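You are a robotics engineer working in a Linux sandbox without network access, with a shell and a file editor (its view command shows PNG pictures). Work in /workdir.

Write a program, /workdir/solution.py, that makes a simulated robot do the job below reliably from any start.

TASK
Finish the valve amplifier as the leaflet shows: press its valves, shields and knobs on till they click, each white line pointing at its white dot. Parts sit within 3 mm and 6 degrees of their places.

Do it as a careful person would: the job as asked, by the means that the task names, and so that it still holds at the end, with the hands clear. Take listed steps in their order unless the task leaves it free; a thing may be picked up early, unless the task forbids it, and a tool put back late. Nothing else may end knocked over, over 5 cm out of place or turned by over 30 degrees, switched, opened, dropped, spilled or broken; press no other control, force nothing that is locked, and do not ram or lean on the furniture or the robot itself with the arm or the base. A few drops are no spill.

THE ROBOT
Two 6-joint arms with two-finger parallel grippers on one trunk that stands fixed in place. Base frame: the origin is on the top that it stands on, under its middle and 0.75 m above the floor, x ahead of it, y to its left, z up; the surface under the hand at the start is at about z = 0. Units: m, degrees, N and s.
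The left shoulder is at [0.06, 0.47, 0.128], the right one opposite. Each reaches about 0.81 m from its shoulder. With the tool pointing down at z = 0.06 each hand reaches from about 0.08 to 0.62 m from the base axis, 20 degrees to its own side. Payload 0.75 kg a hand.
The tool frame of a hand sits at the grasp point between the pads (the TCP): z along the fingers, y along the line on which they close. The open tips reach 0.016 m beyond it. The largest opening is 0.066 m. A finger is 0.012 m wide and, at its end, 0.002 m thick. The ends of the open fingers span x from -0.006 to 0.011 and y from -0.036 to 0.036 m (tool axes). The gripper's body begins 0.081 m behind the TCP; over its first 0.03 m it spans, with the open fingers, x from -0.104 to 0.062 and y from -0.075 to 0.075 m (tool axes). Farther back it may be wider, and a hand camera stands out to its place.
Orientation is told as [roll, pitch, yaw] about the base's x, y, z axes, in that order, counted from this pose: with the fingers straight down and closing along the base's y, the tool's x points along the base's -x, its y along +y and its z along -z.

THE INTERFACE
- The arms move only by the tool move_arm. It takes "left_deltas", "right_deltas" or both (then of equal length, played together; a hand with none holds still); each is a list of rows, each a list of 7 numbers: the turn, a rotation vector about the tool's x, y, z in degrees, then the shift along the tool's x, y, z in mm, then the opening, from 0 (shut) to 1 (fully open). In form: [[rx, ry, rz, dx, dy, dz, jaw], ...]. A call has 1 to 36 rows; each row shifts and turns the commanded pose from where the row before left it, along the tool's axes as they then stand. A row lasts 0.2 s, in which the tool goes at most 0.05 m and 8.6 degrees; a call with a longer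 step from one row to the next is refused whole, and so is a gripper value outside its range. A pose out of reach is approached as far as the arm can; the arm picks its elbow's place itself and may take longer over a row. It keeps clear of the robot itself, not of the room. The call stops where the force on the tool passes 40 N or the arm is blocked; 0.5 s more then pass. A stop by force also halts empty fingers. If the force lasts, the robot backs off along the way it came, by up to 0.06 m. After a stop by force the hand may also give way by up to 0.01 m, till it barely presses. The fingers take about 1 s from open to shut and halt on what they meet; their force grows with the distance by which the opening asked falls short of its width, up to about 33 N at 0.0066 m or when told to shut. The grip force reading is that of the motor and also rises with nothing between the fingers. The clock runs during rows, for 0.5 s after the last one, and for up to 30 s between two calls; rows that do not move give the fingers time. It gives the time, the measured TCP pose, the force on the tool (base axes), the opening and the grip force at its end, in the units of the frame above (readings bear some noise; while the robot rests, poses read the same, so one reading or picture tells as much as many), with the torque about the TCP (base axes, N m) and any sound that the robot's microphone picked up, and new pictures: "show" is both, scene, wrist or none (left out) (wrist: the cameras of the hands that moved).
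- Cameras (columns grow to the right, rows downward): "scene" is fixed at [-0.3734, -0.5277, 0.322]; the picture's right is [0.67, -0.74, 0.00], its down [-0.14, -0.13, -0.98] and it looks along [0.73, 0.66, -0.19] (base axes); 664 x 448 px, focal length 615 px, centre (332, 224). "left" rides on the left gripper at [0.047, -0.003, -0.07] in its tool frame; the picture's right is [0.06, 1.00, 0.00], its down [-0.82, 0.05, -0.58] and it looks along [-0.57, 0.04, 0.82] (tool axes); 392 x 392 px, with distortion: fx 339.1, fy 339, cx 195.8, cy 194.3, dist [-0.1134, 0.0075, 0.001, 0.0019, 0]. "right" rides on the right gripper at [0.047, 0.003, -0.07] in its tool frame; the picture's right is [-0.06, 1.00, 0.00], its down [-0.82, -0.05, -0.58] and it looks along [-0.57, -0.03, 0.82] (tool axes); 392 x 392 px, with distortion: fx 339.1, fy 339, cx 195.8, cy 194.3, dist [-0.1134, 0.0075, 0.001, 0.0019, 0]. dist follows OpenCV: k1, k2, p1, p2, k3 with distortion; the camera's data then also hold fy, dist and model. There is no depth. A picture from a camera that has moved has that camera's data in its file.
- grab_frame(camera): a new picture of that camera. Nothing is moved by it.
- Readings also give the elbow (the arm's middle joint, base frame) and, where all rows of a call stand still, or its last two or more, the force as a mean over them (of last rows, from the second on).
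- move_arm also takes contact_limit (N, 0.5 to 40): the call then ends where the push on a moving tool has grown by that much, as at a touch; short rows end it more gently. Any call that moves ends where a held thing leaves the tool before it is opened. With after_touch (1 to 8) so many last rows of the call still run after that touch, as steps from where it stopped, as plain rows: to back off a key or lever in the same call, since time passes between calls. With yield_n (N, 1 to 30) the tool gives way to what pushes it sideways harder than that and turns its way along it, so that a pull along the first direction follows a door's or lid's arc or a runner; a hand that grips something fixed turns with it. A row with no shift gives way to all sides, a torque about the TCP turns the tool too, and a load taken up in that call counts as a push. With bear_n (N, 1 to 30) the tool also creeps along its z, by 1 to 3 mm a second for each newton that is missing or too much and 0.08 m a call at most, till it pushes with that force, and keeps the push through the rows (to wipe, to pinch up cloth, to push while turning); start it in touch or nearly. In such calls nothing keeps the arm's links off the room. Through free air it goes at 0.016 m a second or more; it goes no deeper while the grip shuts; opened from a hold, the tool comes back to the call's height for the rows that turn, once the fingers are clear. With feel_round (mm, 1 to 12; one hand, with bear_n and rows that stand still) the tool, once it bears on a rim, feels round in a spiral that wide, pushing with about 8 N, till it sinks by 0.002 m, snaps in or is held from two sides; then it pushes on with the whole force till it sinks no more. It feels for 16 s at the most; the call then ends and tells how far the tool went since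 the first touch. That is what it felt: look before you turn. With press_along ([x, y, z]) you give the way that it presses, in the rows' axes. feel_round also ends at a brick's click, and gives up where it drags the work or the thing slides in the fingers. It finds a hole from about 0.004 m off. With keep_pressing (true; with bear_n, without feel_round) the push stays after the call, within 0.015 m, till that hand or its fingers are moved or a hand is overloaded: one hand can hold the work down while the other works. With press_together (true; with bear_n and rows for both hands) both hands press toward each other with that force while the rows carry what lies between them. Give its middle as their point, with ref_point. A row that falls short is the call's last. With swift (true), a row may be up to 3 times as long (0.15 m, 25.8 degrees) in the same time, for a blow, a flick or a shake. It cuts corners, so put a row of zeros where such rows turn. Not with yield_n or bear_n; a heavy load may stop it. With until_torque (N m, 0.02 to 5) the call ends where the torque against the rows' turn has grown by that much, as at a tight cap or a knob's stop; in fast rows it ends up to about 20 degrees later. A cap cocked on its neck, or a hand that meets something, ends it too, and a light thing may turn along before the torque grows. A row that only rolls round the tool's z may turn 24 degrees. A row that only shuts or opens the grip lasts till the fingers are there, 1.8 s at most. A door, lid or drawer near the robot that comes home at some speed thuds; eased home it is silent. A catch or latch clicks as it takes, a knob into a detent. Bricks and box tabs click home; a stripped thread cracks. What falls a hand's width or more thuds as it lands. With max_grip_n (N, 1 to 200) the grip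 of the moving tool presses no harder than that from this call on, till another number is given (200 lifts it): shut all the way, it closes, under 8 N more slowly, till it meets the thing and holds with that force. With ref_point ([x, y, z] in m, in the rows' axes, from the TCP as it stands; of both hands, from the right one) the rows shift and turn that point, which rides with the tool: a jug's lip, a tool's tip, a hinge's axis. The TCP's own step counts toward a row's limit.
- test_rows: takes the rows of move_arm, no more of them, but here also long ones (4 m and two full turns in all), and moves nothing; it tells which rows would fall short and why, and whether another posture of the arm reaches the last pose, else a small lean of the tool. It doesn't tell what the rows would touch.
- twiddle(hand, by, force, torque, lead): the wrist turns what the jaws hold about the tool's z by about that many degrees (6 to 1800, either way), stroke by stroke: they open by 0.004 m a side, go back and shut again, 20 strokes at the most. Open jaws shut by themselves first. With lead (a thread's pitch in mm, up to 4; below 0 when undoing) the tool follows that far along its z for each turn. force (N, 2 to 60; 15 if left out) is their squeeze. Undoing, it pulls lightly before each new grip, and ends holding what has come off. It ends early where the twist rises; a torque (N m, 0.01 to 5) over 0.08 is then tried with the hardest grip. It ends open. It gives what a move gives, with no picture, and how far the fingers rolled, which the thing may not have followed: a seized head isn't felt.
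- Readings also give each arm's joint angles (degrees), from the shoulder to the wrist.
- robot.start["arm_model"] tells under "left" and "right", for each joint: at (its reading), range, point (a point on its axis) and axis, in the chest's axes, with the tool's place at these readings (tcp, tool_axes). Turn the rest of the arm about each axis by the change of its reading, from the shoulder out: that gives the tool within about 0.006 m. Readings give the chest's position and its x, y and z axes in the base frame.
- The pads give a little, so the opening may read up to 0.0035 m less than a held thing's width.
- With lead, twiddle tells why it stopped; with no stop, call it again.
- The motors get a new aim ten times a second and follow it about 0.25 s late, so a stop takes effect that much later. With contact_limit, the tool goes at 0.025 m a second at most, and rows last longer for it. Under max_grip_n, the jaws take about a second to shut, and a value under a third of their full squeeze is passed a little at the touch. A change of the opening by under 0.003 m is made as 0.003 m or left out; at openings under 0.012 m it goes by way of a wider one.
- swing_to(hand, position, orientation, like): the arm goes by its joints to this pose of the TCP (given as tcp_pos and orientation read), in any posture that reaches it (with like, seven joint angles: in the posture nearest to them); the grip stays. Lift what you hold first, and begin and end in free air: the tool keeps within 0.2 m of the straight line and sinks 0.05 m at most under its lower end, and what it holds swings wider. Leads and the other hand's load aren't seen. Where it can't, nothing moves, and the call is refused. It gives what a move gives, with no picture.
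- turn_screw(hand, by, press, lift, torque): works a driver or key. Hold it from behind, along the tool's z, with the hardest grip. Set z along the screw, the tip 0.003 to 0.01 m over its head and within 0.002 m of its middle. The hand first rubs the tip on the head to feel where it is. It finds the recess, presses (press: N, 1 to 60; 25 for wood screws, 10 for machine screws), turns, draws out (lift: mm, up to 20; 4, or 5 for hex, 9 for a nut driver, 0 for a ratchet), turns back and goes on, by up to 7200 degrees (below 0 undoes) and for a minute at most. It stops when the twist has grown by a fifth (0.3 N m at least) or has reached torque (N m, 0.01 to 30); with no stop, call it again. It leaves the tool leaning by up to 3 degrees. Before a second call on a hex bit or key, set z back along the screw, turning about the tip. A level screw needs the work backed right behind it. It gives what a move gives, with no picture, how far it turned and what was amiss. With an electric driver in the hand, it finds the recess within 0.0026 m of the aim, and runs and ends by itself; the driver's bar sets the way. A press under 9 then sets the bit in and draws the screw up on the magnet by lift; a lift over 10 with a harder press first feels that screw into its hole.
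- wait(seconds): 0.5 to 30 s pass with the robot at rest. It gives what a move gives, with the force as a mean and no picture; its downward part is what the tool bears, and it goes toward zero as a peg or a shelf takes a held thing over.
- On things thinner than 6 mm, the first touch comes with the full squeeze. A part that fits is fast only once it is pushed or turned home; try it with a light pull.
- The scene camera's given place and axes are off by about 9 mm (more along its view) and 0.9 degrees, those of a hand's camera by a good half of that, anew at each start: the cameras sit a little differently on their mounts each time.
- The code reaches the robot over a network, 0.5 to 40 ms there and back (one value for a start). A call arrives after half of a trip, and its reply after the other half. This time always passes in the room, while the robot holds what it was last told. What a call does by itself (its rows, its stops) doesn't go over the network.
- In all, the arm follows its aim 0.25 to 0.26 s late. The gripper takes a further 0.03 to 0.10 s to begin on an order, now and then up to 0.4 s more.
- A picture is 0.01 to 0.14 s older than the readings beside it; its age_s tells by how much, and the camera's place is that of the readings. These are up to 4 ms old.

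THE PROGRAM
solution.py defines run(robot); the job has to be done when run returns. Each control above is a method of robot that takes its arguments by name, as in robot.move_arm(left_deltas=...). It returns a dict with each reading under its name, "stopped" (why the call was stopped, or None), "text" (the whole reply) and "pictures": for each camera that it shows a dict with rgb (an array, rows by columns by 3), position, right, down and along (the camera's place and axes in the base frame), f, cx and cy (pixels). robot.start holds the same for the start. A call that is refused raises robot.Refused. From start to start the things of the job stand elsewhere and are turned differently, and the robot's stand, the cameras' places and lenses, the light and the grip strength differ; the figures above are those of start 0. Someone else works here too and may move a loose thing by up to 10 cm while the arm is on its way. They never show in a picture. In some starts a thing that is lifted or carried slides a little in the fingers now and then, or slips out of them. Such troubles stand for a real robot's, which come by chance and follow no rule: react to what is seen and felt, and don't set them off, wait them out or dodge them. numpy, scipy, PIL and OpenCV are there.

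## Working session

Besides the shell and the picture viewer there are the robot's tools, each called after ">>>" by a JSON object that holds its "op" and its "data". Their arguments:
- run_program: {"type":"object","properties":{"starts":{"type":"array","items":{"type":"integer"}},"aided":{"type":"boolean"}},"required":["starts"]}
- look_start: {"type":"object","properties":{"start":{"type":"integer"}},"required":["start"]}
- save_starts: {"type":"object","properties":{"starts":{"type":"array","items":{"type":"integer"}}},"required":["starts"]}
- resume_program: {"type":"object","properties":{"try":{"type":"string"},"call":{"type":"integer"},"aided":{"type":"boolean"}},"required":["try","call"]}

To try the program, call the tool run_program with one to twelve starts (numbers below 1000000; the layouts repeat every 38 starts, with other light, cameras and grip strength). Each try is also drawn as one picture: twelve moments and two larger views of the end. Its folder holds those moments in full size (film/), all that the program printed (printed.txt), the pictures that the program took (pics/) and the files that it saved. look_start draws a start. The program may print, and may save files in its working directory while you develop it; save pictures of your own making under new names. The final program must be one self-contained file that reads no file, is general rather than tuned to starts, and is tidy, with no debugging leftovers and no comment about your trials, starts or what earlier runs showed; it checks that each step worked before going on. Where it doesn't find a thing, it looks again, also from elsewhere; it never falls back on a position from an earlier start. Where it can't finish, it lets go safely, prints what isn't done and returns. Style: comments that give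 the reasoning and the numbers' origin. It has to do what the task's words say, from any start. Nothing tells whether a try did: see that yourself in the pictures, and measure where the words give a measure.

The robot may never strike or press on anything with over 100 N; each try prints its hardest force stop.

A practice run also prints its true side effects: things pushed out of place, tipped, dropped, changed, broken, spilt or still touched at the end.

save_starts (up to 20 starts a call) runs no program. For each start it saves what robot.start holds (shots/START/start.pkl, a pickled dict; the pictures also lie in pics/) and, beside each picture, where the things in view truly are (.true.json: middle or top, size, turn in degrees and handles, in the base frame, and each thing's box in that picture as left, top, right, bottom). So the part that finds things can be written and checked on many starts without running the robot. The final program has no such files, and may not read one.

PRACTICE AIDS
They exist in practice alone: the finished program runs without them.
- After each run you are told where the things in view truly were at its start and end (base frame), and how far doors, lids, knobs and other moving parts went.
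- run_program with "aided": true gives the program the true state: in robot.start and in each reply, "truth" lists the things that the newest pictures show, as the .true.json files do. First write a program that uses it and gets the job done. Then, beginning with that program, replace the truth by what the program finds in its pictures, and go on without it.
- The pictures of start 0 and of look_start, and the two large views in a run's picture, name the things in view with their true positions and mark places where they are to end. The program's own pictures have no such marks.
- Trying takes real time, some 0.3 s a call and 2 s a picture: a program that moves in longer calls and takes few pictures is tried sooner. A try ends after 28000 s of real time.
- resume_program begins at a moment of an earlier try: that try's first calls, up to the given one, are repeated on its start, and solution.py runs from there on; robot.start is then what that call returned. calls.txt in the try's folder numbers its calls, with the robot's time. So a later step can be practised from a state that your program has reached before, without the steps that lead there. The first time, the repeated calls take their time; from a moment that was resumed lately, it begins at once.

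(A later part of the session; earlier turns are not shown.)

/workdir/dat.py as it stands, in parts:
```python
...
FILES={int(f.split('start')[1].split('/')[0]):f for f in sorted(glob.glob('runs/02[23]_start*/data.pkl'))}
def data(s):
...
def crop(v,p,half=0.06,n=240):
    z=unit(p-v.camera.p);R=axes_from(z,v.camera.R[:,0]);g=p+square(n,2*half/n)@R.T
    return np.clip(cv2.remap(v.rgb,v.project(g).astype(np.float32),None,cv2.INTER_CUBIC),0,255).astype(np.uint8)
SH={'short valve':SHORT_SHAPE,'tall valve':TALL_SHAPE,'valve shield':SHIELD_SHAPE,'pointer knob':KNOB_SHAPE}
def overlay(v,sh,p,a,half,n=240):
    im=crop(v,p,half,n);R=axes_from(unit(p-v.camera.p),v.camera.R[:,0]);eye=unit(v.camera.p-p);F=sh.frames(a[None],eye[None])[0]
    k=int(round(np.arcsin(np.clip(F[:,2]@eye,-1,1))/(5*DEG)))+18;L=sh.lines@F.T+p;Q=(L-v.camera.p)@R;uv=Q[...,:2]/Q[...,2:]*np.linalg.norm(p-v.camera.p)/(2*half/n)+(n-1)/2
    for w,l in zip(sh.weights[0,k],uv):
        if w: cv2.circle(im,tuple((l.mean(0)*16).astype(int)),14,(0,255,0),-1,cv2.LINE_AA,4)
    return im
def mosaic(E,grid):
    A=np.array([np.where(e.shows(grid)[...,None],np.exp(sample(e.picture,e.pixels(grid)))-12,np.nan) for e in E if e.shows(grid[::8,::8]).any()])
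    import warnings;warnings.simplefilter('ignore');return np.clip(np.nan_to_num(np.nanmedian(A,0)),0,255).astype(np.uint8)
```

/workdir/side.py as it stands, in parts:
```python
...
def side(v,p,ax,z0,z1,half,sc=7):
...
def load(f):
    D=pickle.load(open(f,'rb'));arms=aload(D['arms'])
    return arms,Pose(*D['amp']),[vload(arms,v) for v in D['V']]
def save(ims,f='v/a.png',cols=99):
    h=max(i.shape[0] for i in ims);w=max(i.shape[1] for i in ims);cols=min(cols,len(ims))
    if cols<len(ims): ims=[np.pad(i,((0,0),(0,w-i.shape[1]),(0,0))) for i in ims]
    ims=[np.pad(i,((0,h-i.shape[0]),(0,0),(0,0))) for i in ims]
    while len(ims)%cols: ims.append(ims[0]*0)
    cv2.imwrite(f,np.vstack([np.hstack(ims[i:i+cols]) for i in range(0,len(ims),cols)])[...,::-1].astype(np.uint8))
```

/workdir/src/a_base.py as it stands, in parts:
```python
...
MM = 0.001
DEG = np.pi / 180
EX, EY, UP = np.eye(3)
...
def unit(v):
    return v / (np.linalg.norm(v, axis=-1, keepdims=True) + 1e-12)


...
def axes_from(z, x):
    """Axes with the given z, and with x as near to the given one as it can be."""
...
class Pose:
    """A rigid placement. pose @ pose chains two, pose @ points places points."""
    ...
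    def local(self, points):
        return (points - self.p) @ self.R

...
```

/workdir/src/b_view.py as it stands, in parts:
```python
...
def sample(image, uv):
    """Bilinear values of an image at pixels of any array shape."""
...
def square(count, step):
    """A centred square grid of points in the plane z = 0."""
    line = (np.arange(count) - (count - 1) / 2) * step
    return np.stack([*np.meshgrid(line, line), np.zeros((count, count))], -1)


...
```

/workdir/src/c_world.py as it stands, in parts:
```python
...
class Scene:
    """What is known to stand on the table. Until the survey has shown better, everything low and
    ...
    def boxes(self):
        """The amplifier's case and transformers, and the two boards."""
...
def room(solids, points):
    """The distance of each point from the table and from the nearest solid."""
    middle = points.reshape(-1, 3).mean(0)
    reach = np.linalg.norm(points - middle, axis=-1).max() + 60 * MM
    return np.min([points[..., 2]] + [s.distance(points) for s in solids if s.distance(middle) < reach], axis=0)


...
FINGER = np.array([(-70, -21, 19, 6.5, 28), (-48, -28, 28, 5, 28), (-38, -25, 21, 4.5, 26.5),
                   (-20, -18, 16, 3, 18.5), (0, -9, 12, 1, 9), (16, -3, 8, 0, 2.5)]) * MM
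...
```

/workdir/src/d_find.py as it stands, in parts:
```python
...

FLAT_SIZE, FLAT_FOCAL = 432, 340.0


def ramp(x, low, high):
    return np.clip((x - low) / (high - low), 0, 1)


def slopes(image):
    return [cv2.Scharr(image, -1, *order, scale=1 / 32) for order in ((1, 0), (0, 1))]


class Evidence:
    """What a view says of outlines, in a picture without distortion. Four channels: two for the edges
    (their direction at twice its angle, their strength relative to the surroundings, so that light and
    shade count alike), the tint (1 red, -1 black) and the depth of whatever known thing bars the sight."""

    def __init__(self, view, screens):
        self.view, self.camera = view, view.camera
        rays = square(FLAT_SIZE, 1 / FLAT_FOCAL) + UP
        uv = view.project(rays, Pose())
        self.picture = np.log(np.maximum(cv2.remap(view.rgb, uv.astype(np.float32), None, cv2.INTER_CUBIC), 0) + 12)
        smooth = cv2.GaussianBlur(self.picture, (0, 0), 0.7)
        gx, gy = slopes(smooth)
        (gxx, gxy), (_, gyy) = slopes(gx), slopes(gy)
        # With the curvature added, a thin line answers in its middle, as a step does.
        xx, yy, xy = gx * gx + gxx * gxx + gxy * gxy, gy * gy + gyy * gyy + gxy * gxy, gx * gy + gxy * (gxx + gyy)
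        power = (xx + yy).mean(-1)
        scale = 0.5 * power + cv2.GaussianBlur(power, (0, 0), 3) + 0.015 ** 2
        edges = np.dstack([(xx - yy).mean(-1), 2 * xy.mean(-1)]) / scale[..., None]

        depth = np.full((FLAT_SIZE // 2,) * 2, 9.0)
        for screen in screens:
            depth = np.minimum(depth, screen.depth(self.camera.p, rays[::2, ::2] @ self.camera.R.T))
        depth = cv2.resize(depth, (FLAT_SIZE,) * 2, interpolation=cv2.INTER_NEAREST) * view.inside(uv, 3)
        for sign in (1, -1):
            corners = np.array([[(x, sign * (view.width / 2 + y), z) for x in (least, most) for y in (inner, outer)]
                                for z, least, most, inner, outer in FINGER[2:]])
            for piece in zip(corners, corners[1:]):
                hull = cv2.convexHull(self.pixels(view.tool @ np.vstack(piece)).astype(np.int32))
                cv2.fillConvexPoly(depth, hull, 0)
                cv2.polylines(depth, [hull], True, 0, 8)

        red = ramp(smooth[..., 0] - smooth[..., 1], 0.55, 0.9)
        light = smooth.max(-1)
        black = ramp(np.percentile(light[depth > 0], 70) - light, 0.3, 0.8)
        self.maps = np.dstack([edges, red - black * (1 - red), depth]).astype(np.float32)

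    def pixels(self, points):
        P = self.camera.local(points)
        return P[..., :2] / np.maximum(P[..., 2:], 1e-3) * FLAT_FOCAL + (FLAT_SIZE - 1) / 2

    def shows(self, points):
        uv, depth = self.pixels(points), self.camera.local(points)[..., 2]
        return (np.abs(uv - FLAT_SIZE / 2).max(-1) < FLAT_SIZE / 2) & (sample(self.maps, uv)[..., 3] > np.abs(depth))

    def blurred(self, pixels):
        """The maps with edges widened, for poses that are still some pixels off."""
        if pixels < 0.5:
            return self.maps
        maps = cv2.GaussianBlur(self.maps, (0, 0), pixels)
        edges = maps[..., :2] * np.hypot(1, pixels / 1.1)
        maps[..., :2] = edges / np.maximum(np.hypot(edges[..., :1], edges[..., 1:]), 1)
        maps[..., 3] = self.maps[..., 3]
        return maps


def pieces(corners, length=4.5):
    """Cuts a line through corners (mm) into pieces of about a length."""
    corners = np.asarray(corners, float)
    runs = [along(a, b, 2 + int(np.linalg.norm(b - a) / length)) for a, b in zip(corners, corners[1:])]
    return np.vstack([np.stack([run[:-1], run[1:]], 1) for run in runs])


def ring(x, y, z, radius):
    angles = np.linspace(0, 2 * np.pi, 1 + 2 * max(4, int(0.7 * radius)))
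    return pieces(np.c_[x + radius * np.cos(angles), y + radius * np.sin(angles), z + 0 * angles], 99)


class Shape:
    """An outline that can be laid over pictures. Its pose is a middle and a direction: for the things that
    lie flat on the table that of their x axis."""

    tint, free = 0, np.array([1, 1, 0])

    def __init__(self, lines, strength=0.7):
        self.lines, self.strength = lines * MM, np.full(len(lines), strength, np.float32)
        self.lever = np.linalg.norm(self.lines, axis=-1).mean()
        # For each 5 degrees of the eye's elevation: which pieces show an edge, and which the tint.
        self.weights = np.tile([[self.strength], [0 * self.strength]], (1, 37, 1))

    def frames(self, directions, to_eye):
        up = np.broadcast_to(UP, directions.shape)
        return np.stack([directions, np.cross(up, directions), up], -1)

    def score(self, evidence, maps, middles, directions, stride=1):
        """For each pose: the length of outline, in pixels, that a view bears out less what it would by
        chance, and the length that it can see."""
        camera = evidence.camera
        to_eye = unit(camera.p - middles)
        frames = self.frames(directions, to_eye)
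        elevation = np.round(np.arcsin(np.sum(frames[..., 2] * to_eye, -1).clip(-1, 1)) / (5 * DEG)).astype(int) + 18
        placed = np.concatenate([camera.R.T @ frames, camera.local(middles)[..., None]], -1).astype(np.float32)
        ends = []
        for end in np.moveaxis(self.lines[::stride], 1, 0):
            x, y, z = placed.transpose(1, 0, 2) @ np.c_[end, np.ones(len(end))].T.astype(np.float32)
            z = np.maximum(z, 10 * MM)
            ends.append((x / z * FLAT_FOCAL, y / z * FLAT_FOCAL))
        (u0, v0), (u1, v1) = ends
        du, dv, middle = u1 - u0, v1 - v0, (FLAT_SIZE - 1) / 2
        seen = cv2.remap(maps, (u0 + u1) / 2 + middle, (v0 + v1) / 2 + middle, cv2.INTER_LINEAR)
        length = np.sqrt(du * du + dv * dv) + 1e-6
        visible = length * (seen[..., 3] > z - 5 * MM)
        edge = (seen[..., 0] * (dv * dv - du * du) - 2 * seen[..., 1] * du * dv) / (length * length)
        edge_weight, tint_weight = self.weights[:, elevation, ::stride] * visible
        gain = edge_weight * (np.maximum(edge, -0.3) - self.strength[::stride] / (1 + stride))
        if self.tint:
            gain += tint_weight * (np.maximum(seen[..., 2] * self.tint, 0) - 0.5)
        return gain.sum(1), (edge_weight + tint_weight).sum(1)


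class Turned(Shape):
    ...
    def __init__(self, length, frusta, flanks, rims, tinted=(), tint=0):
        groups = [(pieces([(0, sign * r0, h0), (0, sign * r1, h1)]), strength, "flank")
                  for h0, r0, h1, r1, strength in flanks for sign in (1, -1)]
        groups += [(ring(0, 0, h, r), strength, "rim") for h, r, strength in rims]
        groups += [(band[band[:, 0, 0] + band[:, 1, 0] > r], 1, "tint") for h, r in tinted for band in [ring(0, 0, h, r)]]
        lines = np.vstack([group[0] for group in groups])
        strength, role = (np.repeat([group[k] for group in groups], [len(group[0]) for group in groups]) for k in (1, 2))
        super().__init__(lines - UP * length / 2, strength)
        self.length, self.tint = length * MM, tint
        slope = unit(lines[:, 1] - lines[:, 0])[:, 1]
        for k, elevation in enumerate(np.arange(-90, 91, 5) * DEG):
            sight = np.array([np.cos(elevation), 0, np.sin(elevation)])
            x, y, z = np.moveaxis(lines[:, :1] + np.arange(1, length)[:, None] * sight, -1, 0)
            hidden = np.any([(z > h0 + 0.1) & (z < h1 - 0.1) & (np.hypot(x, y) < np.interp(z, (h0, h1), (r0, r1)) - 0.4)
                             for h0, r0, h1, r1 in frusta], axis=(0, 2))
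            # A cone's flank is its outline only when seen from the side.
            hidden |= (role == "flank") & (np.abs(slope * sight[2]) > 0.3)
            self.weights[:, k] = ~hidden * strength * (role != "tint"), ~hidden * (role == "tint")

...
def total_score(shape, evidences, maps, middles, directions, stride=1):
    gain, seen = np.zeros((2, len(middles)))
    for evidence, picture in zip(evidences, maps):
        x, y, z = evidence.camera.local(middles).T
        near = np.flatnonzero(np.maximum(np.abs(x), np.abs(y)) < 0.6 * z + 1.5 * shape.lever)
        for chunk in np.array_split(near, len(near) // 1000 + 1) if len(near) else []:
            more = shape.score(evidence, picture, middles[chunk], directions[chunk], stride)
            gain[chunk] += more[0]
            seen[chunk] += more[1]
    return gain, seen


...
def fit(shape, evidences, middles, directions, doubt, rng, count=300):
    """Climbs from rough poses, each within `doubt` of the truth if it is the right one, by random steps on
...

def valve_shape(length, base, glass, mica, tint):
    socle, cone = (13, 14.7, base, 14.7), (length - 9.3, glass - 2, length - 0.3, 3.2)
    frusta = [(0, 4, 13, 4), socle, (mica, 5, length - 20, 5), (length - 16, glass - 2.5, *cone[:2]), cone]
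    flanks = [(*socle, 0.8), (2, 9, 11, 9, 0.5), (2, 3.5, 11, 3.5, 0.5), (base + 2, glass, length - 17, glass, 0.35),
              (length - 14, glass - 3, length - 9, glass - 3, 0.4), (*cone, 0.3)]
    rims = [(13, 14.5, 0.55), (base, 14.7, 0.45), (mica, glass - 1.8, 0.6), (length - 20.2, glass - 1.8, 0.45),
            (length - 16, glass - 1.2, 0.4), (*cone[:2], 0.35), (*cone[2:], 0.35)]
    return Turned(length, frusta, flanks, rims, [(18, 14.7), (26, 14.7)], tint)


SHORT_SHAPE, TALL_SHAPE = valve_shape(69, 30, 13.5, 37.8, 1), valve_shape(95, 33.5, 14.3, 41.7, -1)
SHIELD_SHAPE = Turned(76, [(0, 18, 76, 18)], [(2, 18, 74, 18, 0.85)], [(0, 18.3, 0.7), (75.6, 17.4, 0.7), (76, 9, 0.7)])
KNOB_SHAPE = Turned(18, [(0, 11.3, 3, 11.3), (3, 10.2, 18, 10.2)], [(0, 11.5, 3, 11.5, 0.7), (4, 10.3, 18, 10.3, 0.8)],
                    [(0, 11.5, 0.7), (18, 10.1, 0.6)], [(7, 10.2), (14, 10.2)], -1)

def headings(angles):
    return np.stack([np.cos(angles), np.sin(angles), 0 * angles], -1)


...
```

```bash
cd /workdir && cat >> src/d_find.py <<'E'


def resting_poses(shape, evidences, solids, low, high, rng):
    """Random poses in which a part might lie, stand or lean between two corners. A tinted part is tried
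    only where the views agree on its tint."""
    count = int(np.prod(np.subtract(high, low)) / (1.8 * MM) ** 2)
    spots = rng.uniform([*low, 8 * MM], [*high, 46 * MM], (count, 3))
    if shape.tint:
        tint, shown = np.zeros((2, count))
        for evidence in evidences:
            shows = evidence.shows(spots)
            tint += shows * sample(evidence.blurred(3), evidence.pixels(spots))[:, 2] * shape.tint
            shown += shows
        spots = spots[tint > 0.3 * shown + 0.3]
    spots = spots[room(solids, spots) > 0.7 * shape.radius] if len(spots) else spots
    count = min(400 * len(spots), 8 * count)
    mode = rng.choice(3, count, p=[0.5, 0.1, 0.4])
    rise = np.choose(mode, [rng.normal(0, 0.06, count), rng.choice([1, 1, -1], count), rng.uniform(-0.4, 1, count)])
    directions = headings(rng.uniform(0, 7, count)) * np.sqrt(1 - rise ** 2)[:, None] + rise[:, None] * UP
    middles = spots[rng.integers(max(len(spots), 1), size=count)] + rng.normal(0, 1.5 * MM, (count, 3)) - shape.spot * directions
    lowest = middles[:, 2] - np.abs(rise) * shape.length / 2 - np.sqrt(1 - rise ** 2) * shape.radius
    kept = (lowest > -7 * MM) & (lowest < 13 * MM)
    return middles[kept], directions[kept]
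E
python3 - <<'E'
s=open('/workdir/src/d_find.py').read()
s=s.replace("self.length, self.tint = length * MM, tint\n","self.length, self.radius, self.tint = length * MM, max(rim[1] for rim in rims) * MM, tint\n        self.spot = (np.mean(tinted, 0)[0] - length / 2) * MM if tint else 0\n")
open('/workdir/src/d_find.py','w').write(s)
s=open('/workdir/dat.py').read()
s+='''def scene(s,arms,amp):
    sc=Scene(arms.values());sc.amp=amp;F={**pickle.load(open('flat0.pkl','rb')),**pickle.load(open('flat1.pkl','rb'))}
    sc.valve_board,sc.knob_board,sc.leaflet=(Pose(*F[s,n]) for n in('valve board','knob board','amplifier leaflet'));return sc
'''
open('/workdir/dat.py','w').write(s)
E
cat > t5.py <<'E'
import sys
exec(open('dat.py').read())
rng=np.random.default_rng(0);out={}
for s in list(FILES)[int(sys.argv[1])::2]:
    arms,amp,V,P,T=data(s);sc=scene(s,arms,amp)
    E=[Evidence(v,sc.boxes()) for v in V if v.tag=='survey'];y=amp.p[1]
    for n,sh in SH.items():
        t0=time.time();lo,hi=((.08,y+.05),(.54,y+.45)) if n.endswith('valve') else((.08,y-.42),(.54,y-.05))
        m,a=resting_poses(sh,E,sc.boxes()+sc.robot,lo,hi,rng);t1=time.time();r=fit(sh,E,m,a,5*MM,rng)
        tr=[t for t in P if t['name']==n];o=[];got=[]
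        for g,sn,p,ax in r:
            if any(np.linalg.norm(p-q)<max(0.02,sh.length/3) for q in got): continue
            got.append(p);t=min(tr,key=lambda t:np.linalg.norm(t['c']-p));d=np.linalg.norm(t['c']-p)/MM
            o.append('%s%.0f/%.2f'%('*' if d<4 and abs(np.arccos(abs(ax[2]))/DEG-min(t['tilt'],180-t['tilt']))<8 else '(%.0f,%.0f)'%(d,np.arccos(ax[2])/DEG),g,g/sn))
        print(s,n[:7],len(m)//1000,'%.0f+%.0fs'%(t1-t0,time.time()-t1),' '.join(o[:len(tr)+1]),flush=True)
E
export OMP_NUM_THREADS=1 OPENBLAS_NUM_THREADS=1; (python3 t5.py 0 & python3 t5.py 1; wait) | sort -k2,2 -s
```

```text
23 pointer 132 1+4s *417/0.34 *388/0.34 *182/0.17
1 pointer 162 1+4s *618/0.39 *366/0.30 (3,109)184/0.21
12 pointer 152 1+4s *567/0.35 *374/0.32 *354/0.32
0 pointer 171 1+5s *435/0.32 *309/0.32 *257/0.25
18 pointer 133 1+4s *477/0.39 *464/0.36 *423/0.31
14 pointer 155 1+4s *559/0.38 *389/0.34 *261/0.25
2 pointer 123 1+3s *386/0.35 *354/0.34 *330/0.42
19 pointer 136 1+4s *447/0.41 *416/0.36 *223/0.21
27 pointer 157 1+4s *430/0.32 *244/0.22 *221/0.24
20 pointer 160 1+4s *600/0.36 *526/0.36 *435/0.35
7 pointer 158 0+3s *399/0.26 (1,9)298/0.22 (3,23)121/0.15
5 pointer 162 1+3s *273/0.26 *216/0.26 *204/0.28
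9 pointer 179 0+4s *417/0.27 *368/0.33
23 short v 110 1+5s *473/0.29 *395/0.24 (256,128)-108/-0.09
1 short v 239 1+7s *445/0.21 *271/0.16 (27,91)113/0.06
0 short v 28 0+2s *303/0.14 (27,89)22/0.01
12 short v 116 0+6s *283/0.21 (31,125)93/0.11
18 short v 82 1+5s *221/0.14 *144/0.08 (25,91)13/0.01
14 short v 249 1+8s *234/0.10 *145/0.07
2 short v 49 0+3s *481/0.19 *292/0.15 (25,92)123/0.05
19 short v 52 1+4s *650/0.23 *358/0.23 (25,91)109/0.07
27 short v 256 1+8s *375/0.15 *213/0.11 (26,90)92/0.04
20 short v 149 1+5s *74/0.03 (277,106)-98/-0.08 (258,31)-117/-0.08
7 short v 45 1+4s *283/0.10 *191/0.08 (28,90)-20/-0.01
5 short v 46 0+3s *322/0.17 *143/0.07 (26,91)-18/-0.01
9 short v 127 0+5s *500/0.24 *305/0.15 (26,84)13/0.01
23 tall va 188 1+10s *627/0.21 *275/0.08 (44,85)105/0.04
1 tall va 195 1+10s *1179/0.30 *448/0.17 (32,62)61/0.03
0 tall va 197 1+11s *792/0.27 *259/0.12 (44,90)125/0.07
12 tall va 186 1+10s *1186/0.29 *114/0.07
18 tall va 193 1+10s *523/0.14 *295/0.12 (52,106)46/0.03
14 tall va 199 1+10s *913/0.23 *883/0.29 (49,150)74/0.04
2 tall va 202 1+8s *115/0.06 (405,98)50/0.03 (38,113)8/0.00
19 tall va 213 1+11s *787/0.24 *147/0.07
27 tall va 218 1+10s *532/0.17 *58/0.04
20 tall va 200 1+11s *1128/0.24 *146/0.06
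7 tall va 192 1+11s *919/0.28 (25,119)118/0.06 (70,24)53/0.02
5 tall va 198 1+9s *254/0.07 *245/0.09 (151,89)129/0.10
9 tall va 203 1+10s *809/0.26 (110,87)402/0.14 (78,88)358/0.12
23 valve s 228 0+7s *550/0.24 *186/0.08
1 valve s 230 0+8s *775/0.25 *449/0.31
12 valve s 228 0+8s *1039/0.34 *835/0.35
0 valve s 228 0+8s *648/0.22 *645/0.30
18 valve s 229 0+7s *1105/0.34 *812/0.33
14 valve s 230 0+7s *877/0.34 *524/0.38 (174,90)2/0.00
2 valve s 229 0+7s *841/0.38 *572/0.37
19 valve s 229 0+8s *1015/0.35 *992/0.48
27 valve s 228 0+8s *1060/0.40 *744/0.34
20 valve s 228 0+8s *1123/0.34 *541/0.29
7 valve s 230 0+8s *603/0.33 *572/0.24
5 valve s 229 0+8s *1039/0.34 *472/0.26
9 valve s 230 0+7s *930/0.35 *623/0.25
```

```bash
cd /workdir && cat >> dat.py <<'E'
def evcrop(e,p,half=0.06,n=200):
    R=axes_from(unit(p-e.camera.p),e.camera.R[:,0]);g=p+square(n,2*half/n)@R.T;m=sample(e.maps,e.pixels(g))
    hsv=np.dstack([(np.arctan2(m[...,1],m[...,0])/DEG%360)/2,np.full((n,n),200),np.clip(np.hypot(m[...,0],m[...,1])*220,0,255)]).astype(np.uint8)
    t=np.dstack([np.maximum(m[...,2],0)*255,np.maximum(-m[...,2],0)*255,(m[...,3]<e.camera.local(p)[2])*160]).astype(np.uint8)
    return [crop(e.view,p,half,n),cv2.cvtColor(hsv,cv2.COLOR_HSV2RGB),t]
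E
python3 - <<'E'
exec(open('dat.py').read())
ims=[]
for s,n,k in ((0,'short valve',1),(20,'short valve',0),(20,'short valve',1),(12,'short valve',1),(9,'tall valve',0),(2,'tall valve',0),(2,'tall valve',1),(7,'tall valve',1),(27,'tall valve',1),(5,'tall valve',0)):
    arms,amp,V,P,T=data(s);sc=scene(s,arms,amp);t=[t for t in P if t['name']==n][k];print(s,t['centre'],t['tilt'])
    E=[e for e in (Evidence(v,sc.boxes()) for v in V if v.tag=='survey' and v.arm.side=='left') if e.shows(t['c'])];print(len(E))
    ims+=evcrop(E[len(E)//2],t['c'])
save(ims,cols=6)
E
```

```text
0 [0.268, 0.238, 0.045] 0
9
20 [0.26, 0.296, 0.045] 0
9
20 [0.277, 0.182, 0.033] 47
10
12 [0.301, 0.085, 0.038] 29
5
9 [0.397, 0.289, 0.015] 90
9
2 [0.471, 0.342, 0.015] 91
8
2 [0.366, 0.129, 0.015] 91
8
7 [0.345, 0.124, 0.015] 91
7
27 [0.505, 0.138, 0.015] 91
6
5 [0.362, 0.342, 0.015] 91
11
```

View /workdir/v/a.png

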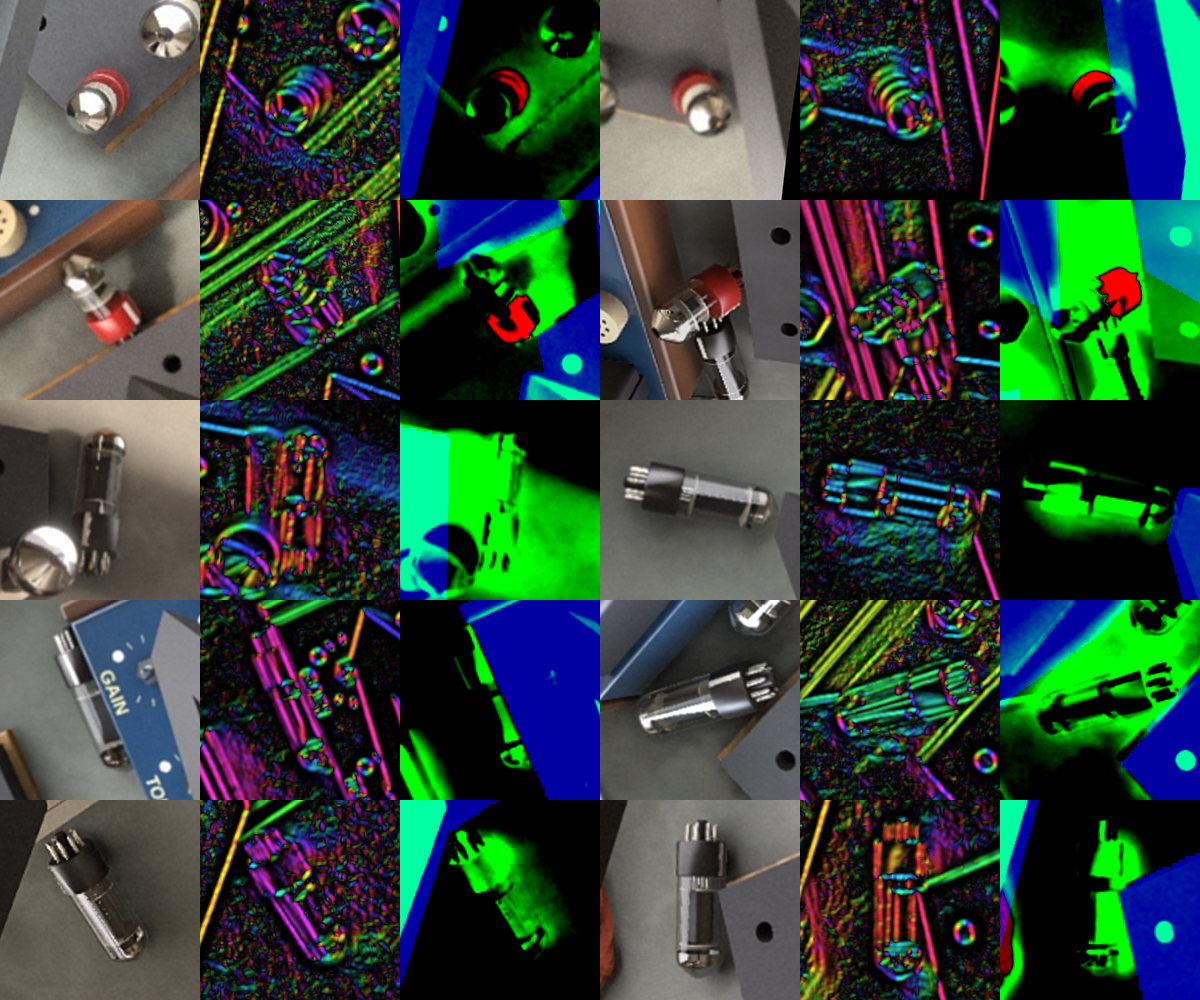

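```bash
cd /workdir && python3 - <<'E'
exec(open('dat.py').read())
ims=[]
for s,k in ((9,5),(2,9),(7,2),(27,9),(20,0)):
    arms,amp,V,P,T=data(s);sc=scene(s,arms,amp)
    e=Evidence([v for v in V if v.tag=='survey' and v.arm.side=='left'][k],sc.boxes())
    g=cv2.GaussianBlur(e.picture.mean(-1),(0,0),0.7);gx,gy=slopes(g);(gxx,gxy),(_,gyy)=slopes(gx),slopes(gy)
    xx,yy,xy=[cv2.GaussianBlur(a,(0,0),4) for a in(gx*gx+gxx*gxx+gxy*gxy,gy*gy+gyy*gyy+gxy*gxy,gx*gy+gxy*(gxx+gyy))]
    lm=np.sqrt(np.maximum((xx+yy)/2-np.hypot((xx-yy)/2,xy),0))
    f=lambda a:cv2.resize(a,(300,300),interpolation=cv2.INTER_AREA)
    ims+=[f(np.clip(np.exp(e.picture)-12,0,255)),f(cv2.applyColorMap(np.clip(lm*2550,0,255).astype(np.uint8),cv2.COLORMAP_TURBO)[...,::-1])]
save(ims[0::2]+ims[1::2],cols=5)
E
```

```text
(no output)
```

View /workdir/v/a.png

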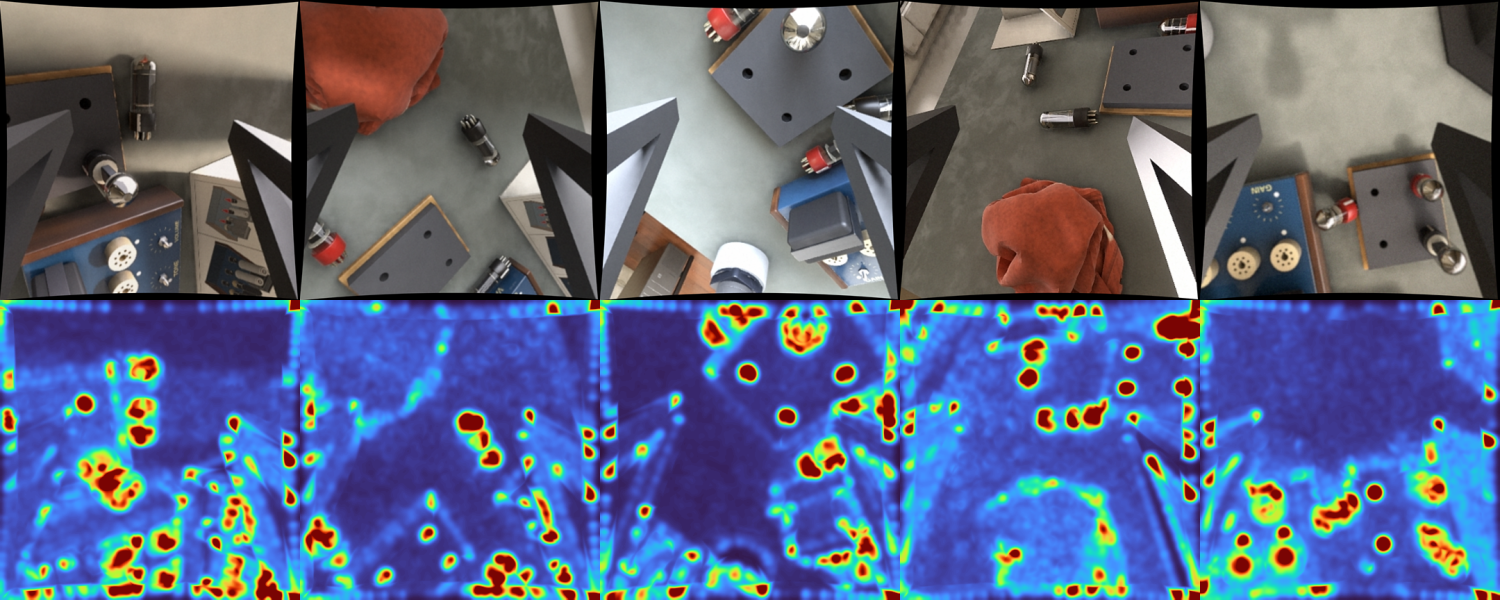

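```bash
cd /workdir && python3 - <<'E'
s=open('src/d_find.py').read()
a=s.index("class Evidence:");b=s.index("def pieces(")
s=s[:a]+'''class Evidence:
    """What a view says of outlines, in a picture without distortion. `edges` holds their direction at twice
    its angle, with a strength relative to the surroundings so that light and shade count alike, and the
    depth of whatever known thing bars the sight. `cues` holds how red, black and glinting it is."""

    def __init__(self, view, screens):
        self.view, self.camera = view, view.camera
        rays = square(FLAT_SIZE, 1 / FLAT_FOCAL) + UP
        uv = view.project(rays, Pose())
        flat = cv2.remap(view.rgb, uv.astype(np.float32), None, cv2.INTER_CUBIC, borderMode=cv2.BORDER_REPLICATE)
        self.picture = np.log(np.maximum(flat, 0) + LOGC)
        smooth = blur(self.picture, 0.7)
        gx, gy = slopes(smooth)
        (gxx, gxy), (_, gyy) = slopes(gx), slopes(gy)
        # With the curvature added, a thin line answers in its middle, as a step does.
        xx, yy, xy = gx * gx + gxx * gxx + gxy * gxy, gy * gy + gyy * gyy + gxy * gxy, gx * gy + gxy * (gxx + gyy)
        power, lines = (xx + yy).mean(-1), np.dstack([(xx - yy).mean(-1), 2 * xy.mean(-1)])
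        scale = 0.5 * power + blur(power, 3) + FLOOR ** 2

        depth = np.full((FLAT_SIZE // 2,) * 2, 9.0)
        for screen in screens:
            depth = np.minimum(depth, screen.depth(self.camera.p, rays[::2, ::2] @ self.camera.R.T))
        depth = cv2.resize(depth, (FLAT_SIZE,) * 2, interpolation=cv2.INTER_NEAREST) * view.inside(uv, 3)
        for sign in (1, -1):
            corners = np.array([[(x, sign * (view.width / 2 + y), z) for x in (least, most) for y in (inner, outer)]
                                for z, least, most, inner, outer in FINGER[2:]])
            for piece in zip(corners, corners[1:]):
                hull = cv2.convexHull(self.pixels(view.tool @ np.vstack(piece)).astype(np.int32))
                cv2.fillConvexPoly(depth, hull, 0)
                cv2.polylines(depth, [hull], True, 0, 8)
        self.edges = np.dstack([lines / scale[..., None], depth]).astype(np.float32)

        # Pins, mica and the chrome cap glint: they have strong edges in more than one direction.
        glint = np.sqrt(np.maximum(blur(power, 4) - np.linalg.norm(blur(lines, 4), axis=-1), 0) / 2)
        light = smooth.max(-1)
        self.cues = np.dstack([ramp(smooth[..., 0] - smooth[..., 1], 0.35, 0.7),
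                               ramp(np.percentile(light[depth > 0], 70) - light, 0.3, 0.8),
                               ramp(glint, 0.025, 0.065), depth]).astype(np.float32)

    def pixels(self, points):
        P = self.camera.local(points)
        return P[..., :2] / np.maximum(P[..., 2:], 1e-3) * FLAT_FOCAL + (FLAT_SIZE - 1) / 2

    def shows(self, points):
        uv, depth = self.pixels(points), self.camera.local(points)[..., 2]
        return (np.abs(uv - FLAT_SIZE / 2).max(-1) < FLAT_SIZE / 2) & (sample(self.edges, uv)[..., 2] > np.abs(depth))

    def widened(self, pixels):
        """Edges and cues spread out, for poses that are still some pixels off."""
        edges, cues = self.edges.copy(), self.cues.copy()
        cues[..., :3] = blur(cues[..., :3], max(pixels, 1))
        if pixels > 0.5:
            lines = blur(edges[..., :2], pixels) * np.float32(np.hypot(1, pixels / 1.1))
            edges[..., :2] = lines / np.maximum(np.hypot(lines[..., :1], lines[..., 1:]), 1)
        return edges, cues


'''+s[b:]
s=s.replace("def slopes(","def blur(image, pixels):\n    return cv2.GaussianBlur(image, (0, 0), pixels)\n\n\ndef slopes(")
s=s.replace("FLAT_SIZE, FLAT_FOCAL = 432, 340.0","FLAT_SIZE, FLAT_FOCAL = 432, 340.0\nRED, BLACK, GLINT = range(3)\nLOGC, FLOOR = 20, 0.015")
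a=s.index("class Shape:");b=s.index("    def frames(self, directions, to_eye):\n        across")
s=s[:a]+'''class Shape:
    """An outline that can be laid over pictures. Its pose is a middle and a direction: for the things that
    lie flat on the table that of their x axis. `strength` is how well each piece shows as a rule."""

    free, spots = np.array([1, 1, 0]), ()

    def __init__(self, lines, strength=0.7):
        self.lines, self.strength = lines * MM, np.full(len(lines), strength, np.float32)
        self.lever = np.linalg.norm(self.lines, axis=-1).mean()
        # The pieces' weights for each 5 degrees of the eye's elevation.
        self.weights = np.tile(self.strength, (37, 1))

    def frames(self, directions, to_eye):
        up = np.broadcast_to(UP, directions.shape)
        return np.stack([directions, np.cross(up, directions), up], -1)

    def score(self, camera, maps, middles, directions, stride):
        """For each pose: the length of outline, in pixels, that a view bears out less half of what it should,
        and the length that it can see. Rough poses are tried with every few pieces, and more leniently."""
        to_eye = unit(camera.p - middles)
        frames = self.frames(directions, to_eye)
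        elevation = np.arcsin(np.sum(frames[..., 2] * to_eye, -1).clip(-1, 1)) / DEG
        placed = np.concatenate([camera.R.T @ frames, camera.local(middles)[..., None]], -1).astype(np.float32)

        def project(points):
            x, y, z = placed.transpose(1, 0, 2) @ np.c_[points, np.ones(len(points))].T.astype(np.float32)
            z = np.maximum(z, 10 * MM)
            return x / z * FLAT_FOCAL + (FLAT_SIZE - 1) / 2, y / z * FLAT_FOCAL + (FLAT_SIZE - 1) / 2, z

        (u0, v0, z), (u1, v1, _) = project(self.lines[::stride, 0]), project(self.lines[::stride, 1])
        du, dv = u1 - u0, v1 - v0
        found = cv2.remap(maps[0], (u0 + u1) / 2, (v0 + v1) / 2, cv2.INTER_LINEAR)
        length = np.sqrt(du * du + dv * dv) + 1e-6
        edge = (found[..., 0] * (dv * dv - du * du) - 2 * found[..., 1] * du * dv) / (length * length)
        weight = self.weights[np.round(elevation / 5).astype(int) + 18, ::stride] * length * (found[..., 2] > z - 5 * MM)
        gain = stride * np.sum(weight * (np.maximum(edge, CLIP) - self.strength[::stride] / (1 + stride)), 1)
        seen = stride * weight.sum(1)
        if len(self.spots):
            cue, worth, steepest = self.spots[:, 3:].T
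            u, v, z = project(self.spots[:, :3])
            found = cv2.remap(maps[1], u, v, cv2.INTER_LINEAR)
            weight = worth * MM * FLAT_FOCAL / z * (found[..., 3] > z - 5 * MM) * (elevation[:, None] < steepest)
            gain += np.sum(weight * (found[:, np.arange(len(cue)), cue.astype(int)] - 0.55), 1)
            seen += np.abs(weight).sum(1)
        return gain, seen


class Turned(Shape):
    """A solid of revolution, given in mm from its foot; its direction is that of its axis, and its x faces
    the eye. Frusta (height, radius, height, radius) hide what lies behind them. Flanks are frusta with a
    strength, rims are (height, radius, strength), and spots are (x, y, height, cue, worth in mm of outline,
    greatest elevation from which it shows)."""

    free = np.ones(3)

    def __init__(self, length, frusta, flanks, rims, spots=()):
        groups = [(pieces([(0, sign * r0, h0), (0, sign * r1, h1)]), strength)
                  for h0, r0, h1, r1, strength in flanks for sign in (1, -1)]
        groups += [(ring(0, 0, h, r), strength) for h, r, strength in rims]
        lines = np.vstack([group for group, _ in groups])
        super().__init__(lines - UP * length / 2, np.concatenate([[strength] * len(group) for group, strength in groups]))
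        self.length, self.radius = length * MM, max(rim[1] for rim in rims) * MM
        self.spots = np.array([(x * MM, y * MM, (h - length / 2) * MM, *rest) for x, y, h, *rest in spots])
        _, slope, rise = unit(lines[:, 1] - lines[:, 0]).T
        for weights, elevation in zip(self.weights, np.arange(-90, 91, 5) * DEG):
            sight = np.array([np.cos(elevation), 0, np.sin(elevation)])
            x, y, z = np.moveaxis(lines[:, :1] + np.arange(1, length)[:, None] * sight, -1, 0)
            for h0, r0, h1, r1 in frusta:
                inside = (z > h0 + 0.5) & (z < h1 - 0.5) & (np.hypot(x, y) < np.interp(z, (h0, h1), (r0, r1)) - 0.7)
                weights[inside.any(1)] = 0
            # A cone's flank is its outline only when seen from the side.
            weights[(rise > 0.1) & (np.abs(slope * sight[2]) > 0.3)] = 0

'''+s[b:]
s=s.replace("shape.score(evidence, picture,","shape.score(evidence.camera, picture,").replace("e.blurred(","e.widened(")
s=s.replace("LOGC, FLOOR = 20, 0.015","LOGC, FLOOR, CLIP = 20, 0.015, -0.3")
s=s.replace("def valve_shape(length, base, glass, mica, tint):","def valve_shape(length, base, glass, mica, colour, worth):")
s=s.replace("    return Turned(length, frusta, flanks, rims, [(18, 14.7), (26, 14.7)], tint)","""    spots = [(0, 0, length - 13, GLINT, 25, 91), (0, 0, 7, GLINT, 25, 30), (0, 0, mica - 2, GLINT, 12, 50)]
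    spots += [(x, y, (13 + base) / 2, colour, worth, 68) for x, y in ((14, 0), (11, -9), (11, 9))]
    return Turned(length, frusta, flanks, rims, spots)""")
s=s.replace("valve_shape(69, 30, 13.5, 37.8, 1), valve_shape(95, 33.5, 14.3, 41.7, -1)","valve_shape(69, 30, 13.3, 37.9, RED, 18), valve_shape(95, 33.5, 14.3, 41.7, BLACK, 3)")
s=s.replace("(*socle, 0.8), (2, 9, 11, 9, 0.5)","(*socle, 0.8), (2, 9.4, 11, 9.4, 0.5)").replace("(13, 14.7, base, 14.7), (length - 9.3, glass - 2, length - 0.3, 3.2)","(13, 14.5, base, 14.5), (length - 8.8, glass - 1.2, length - 0.3, 3.3)").replace("(base + 2, glass, length - 17, glass, 0.35),\n              (length - 14, glass - 3, length - 9, glass - 3, 0.4), ","(base + 2, glass, length - 10, glass, 0.4),\n              ").replace("(13, 14.5, 0.55), (base, 14.7, 0.45)","(13, 14.2, 0.5), (base, 14.4, 0.45)").replace("(mica, glass - 1.8, 0.6), (length - 20.2, glass - 1.8, 0.45)","(mica, glass - 1.6, 0.6), (length - 20.4, glass - 2, 0.45)")
s=s.replace("[(7, 10.2), (14, 10.2)], -1)","[(0, 0, 9, BLACK, 12, 91), (0, -6, 9, BLACK, 10, 91), (0, 6, 9, BLACK, 10, 91)])")
s=s.replace("[(0, 11.5, 3, 11.5, 0.7), (4, 10.3, 18, 10.3, 0.8)]","[(0, 11.9, 2.6, 11.9, 0.7), (4, 10.4, 17, 10.4, 0.8)]").replace("[(0, 11.5, 0.7), (18, 10.1, 0.6)]","[(0.3, 11.8, 0.7), (17.5, 10.3, 0.6)]").replace("(0, 11.3, 3, 11.3), (3, 10.2, 18, 10.2)","(0, 11.8, 2.6, 11.8), (0, 10.3, 17.5, 10.3)")
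s=s.replace("[(0, 18.3, 0.7), (75.6, 17.4, 0.7), (76, 9, 0.7)]","[(0, 18, 0.7), (75.6, 17.2, 0.7), (76, 8.7, 0.6)]")
a=s.index("def resting_poses")
s=s[:a]+'''def resting_poses(shape, evidences, solids, low, high, rng):
    """Random poses in which a part might lie, stand or lean between two corners. Its first spot is put
    only where the views agree on that spot's cue."""
    ahead = shape.spots[0, 2] if len(shape.spots) else 0
    low, high = np.r_[low, 6 * MM], np.r_[high, shape.length / 2 + ahead + 13 * MM]
    places = rng.uniform(low, high, (int(np.prod(high - low) / (4.5 * MM) ** 3), 3))
    if len(shape.spots):
        cue, shown = np.zeros((2, len(places)))
        for evidence in evidences:
            shows = evidence.shows(places)
            cue += shows * sample(evidence.widened(3)[1], evidence.pixels(places))[:, int(shape.spots[0, 3])]
            shown += shows
        places = places[np.argsort((0.5 - cue) / (shown + 1))[:3000]]
    places = places[room(solids, places) > 0.5 * shape.radius]
    count = 150000 if len(shape.spots) else 400000
    mode = rng.choice(3, count, p=[0.5, 0.1, 0.4])
    rise = np.choose(mode, [rng.normal(0, 0.06, count), rng.choice([1, 1, -1], count), rng.uniform(-0.4, 1, count)])
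    level = np.sqrt(1 - rise ** 2)
    directions = headings(rng.uniform(0, 2 * np.pi, count)) * level[:, None] + rise[:, None] * UP
    middles = rng.choice(places, count) + rng.normal(0, 1.5 * MM, (count, 3)) - ahead * directions
    lowest = middles[:, 2] - np.abs(rise) * shape.length / 2 - level * shape.radius
    kept = (lowest > -8 * MM) & (lowest < 13 * MM)
    return middles[kept], directions[kept]
'''
open('src/d_find.py','w').write(s)
s=open('dat.py').read()
s=s.replace("sh.weights[0,k]","sh.weights[k]").replace("-12,np.nan","-LOGC,np.nan").replace("m=sample(e.maps,e.pixels(g))","m=sample(e.edges,e.pixels(g))").replace("t=np.dstack([np.maximum(m[...,2],0)*255,np.maximum(-m[...,2],0)*255,(m[...,3]<e.camera.local(p)[2])*160]).astype(np.uint8)","t=(sample(e.cues,e.pixels(g))[...,:3]*255).astype(np.uint8)")
open('dat.py','w').write(s)
E
export OMP_NUM_THREADS=1 OPENBLAS_NUM_THREADS=1; (python3 t5.py 0 & python3 t5.py 1; wait) | sort -k2,2 -s
```

```text
1 pointer 147 0+4s *550/0.36 *320/0.27
23 pointer 146 0+4s *327/0.28 *309/0.28 *144/0.14
0 pointer 147 0+5s *390/0.32 *272/0.30 *187/0.19
12 pointer 147 0+4s *460/0.30 *312/0.29 *297/0.26
14 pointer 147 0+3s *496/0.34 *323/0.30 *209/0.21
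18 pointer 147 0+4s *404/0.33 *375/0.31 *349/0.27
19 pointer 147 0+4s *392/0.37 *376/0.33 *219/0.21
2 pointer 147 0+5s *352/0.33 *334/0.34 *325/0.41
20 pointer 147 0+4s *534/0.33 *449/0.31 *378/0.32
27 pointer 147 0+3s *420/0.32 *177/0.17 *151/0.17
5 pointer 147 0+5s *268/0.26 *195/0.27 *183/0.22
7 pointer 146 0+5s *248/0.17 (1,9)176/0.14 (72,130)67/0.12
9 pointer 147 0+5s *333/0.23 *317/0.29 *217/0.19
1 short v 53 1+5s *741/0.26 *533/0.22 (120,2)419/0.16
23 short v 49 1+5s *569/0.32 *526/0.30
0 short v 49 1+4s *760/0.28 *627/0.21 (70,3)307/0.17
12 short v 42 1+4s *1041/0.30 (73,3)427/0.15 *420/0.24
14 short v 51 1+5s *575/0.19 *415/0.15 (117,2)338/0.13
18 short v 63 1+5s *443/0.22 *429/0.20 (170,35)222/0.15
19 short v 55 1+4s *887/0.29 *552/0.28 (131,1)288/0.10
2 short v 66 1+4s *728/0.22 *553/0.22
20 short v 47 1+4s *722/0.25 (71,3)473/0.15 *374/0.12
27 short v 71 1+4s *790/0.23 *502/0.19
5 short v 74 1+5s *617/0.25 *438/0.16 (83,13)236/0.23
7 short v 61 1+5s *705/0.19 *560/0.19 (65,1)294/0.13
9 short v 52 1+5s *713/0.31 *562/0.21 (69,4)344/0.17
1 tall va 40 1+5s *1003/0.28 *466/0.18 (35,24)285/0.13
23 tall va 40 1+5s *749/0.23 *570/0.16 (126,2)248/0.18
0 tall va 40 1+4s *792/0.29 *408/0.17 (76,0)364/0.17
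12 tall va 32 1+4s *1058/0.28 (74,0)409/0.17 (43,24)273/0.15
14 tall va 40 1+5s *906/0.25 *726/0.25 (35,8)351/0.24
18 tall va 53 1+6s *758/0.19 *425/0.16 (100,35)273/0.23
19 tall va 45 1+4s *851/0.28 (128,5)417/0.20 *303/0.13
2 tall va 58 1+5s *297/0.13 *242/0.11 (134,70)111/0.08
20 tall va 37 1+4s *1010/0.23 (74,3)341/0.15 (38,25)305/0.12
27 tall va 64 1+4s *684/0.21 (241,29)246/0.21 (230,19)235/0.18
5 tall va 65 1+7s *649/0.17 *554/0.19 (105,29)237/0.22
7 tall va 53 1+5s *905/0.27 *213/0.09 (85,72)126/0.10
9 tall va 42 1+4s *691/0.23 *337/0.12 (76,2)306/0.18
1 valve s 198 0+6s *746/0.24 *473/0.33 (70,92)73/0.05
23 valve s 197 0+7s *534/0.23 *174/0.08 (69,96)145/0.09
0 valve s 197 0+6s *668/0.22 *643/0.29
12 valve s 196 0+7s *1070/0.34 *857/0.36
14 valve s 198 0+6s *894/0.35 *513/0.37
18 valve s 197 0+6s *1109/0.34 *814/0.34
19 valve s 197 0+7s *1031/0.34 *991/0.46
2 valve s 197 0+7s *828/0.36 *560/0.38
20 valve s 197 0+6s *1128/0.33 *583/0.28
27 valve s 197 0+6s *1039/0.39 *746/0.33
5 valve s 197 0+7s *1059/0.34 *495/0.27
7 valve s 197 0+7s *629/0.33 *600/0.24 (60,86)257/0.15
9 valve s 197 0+7s *931/0.37 *669/0.27
```

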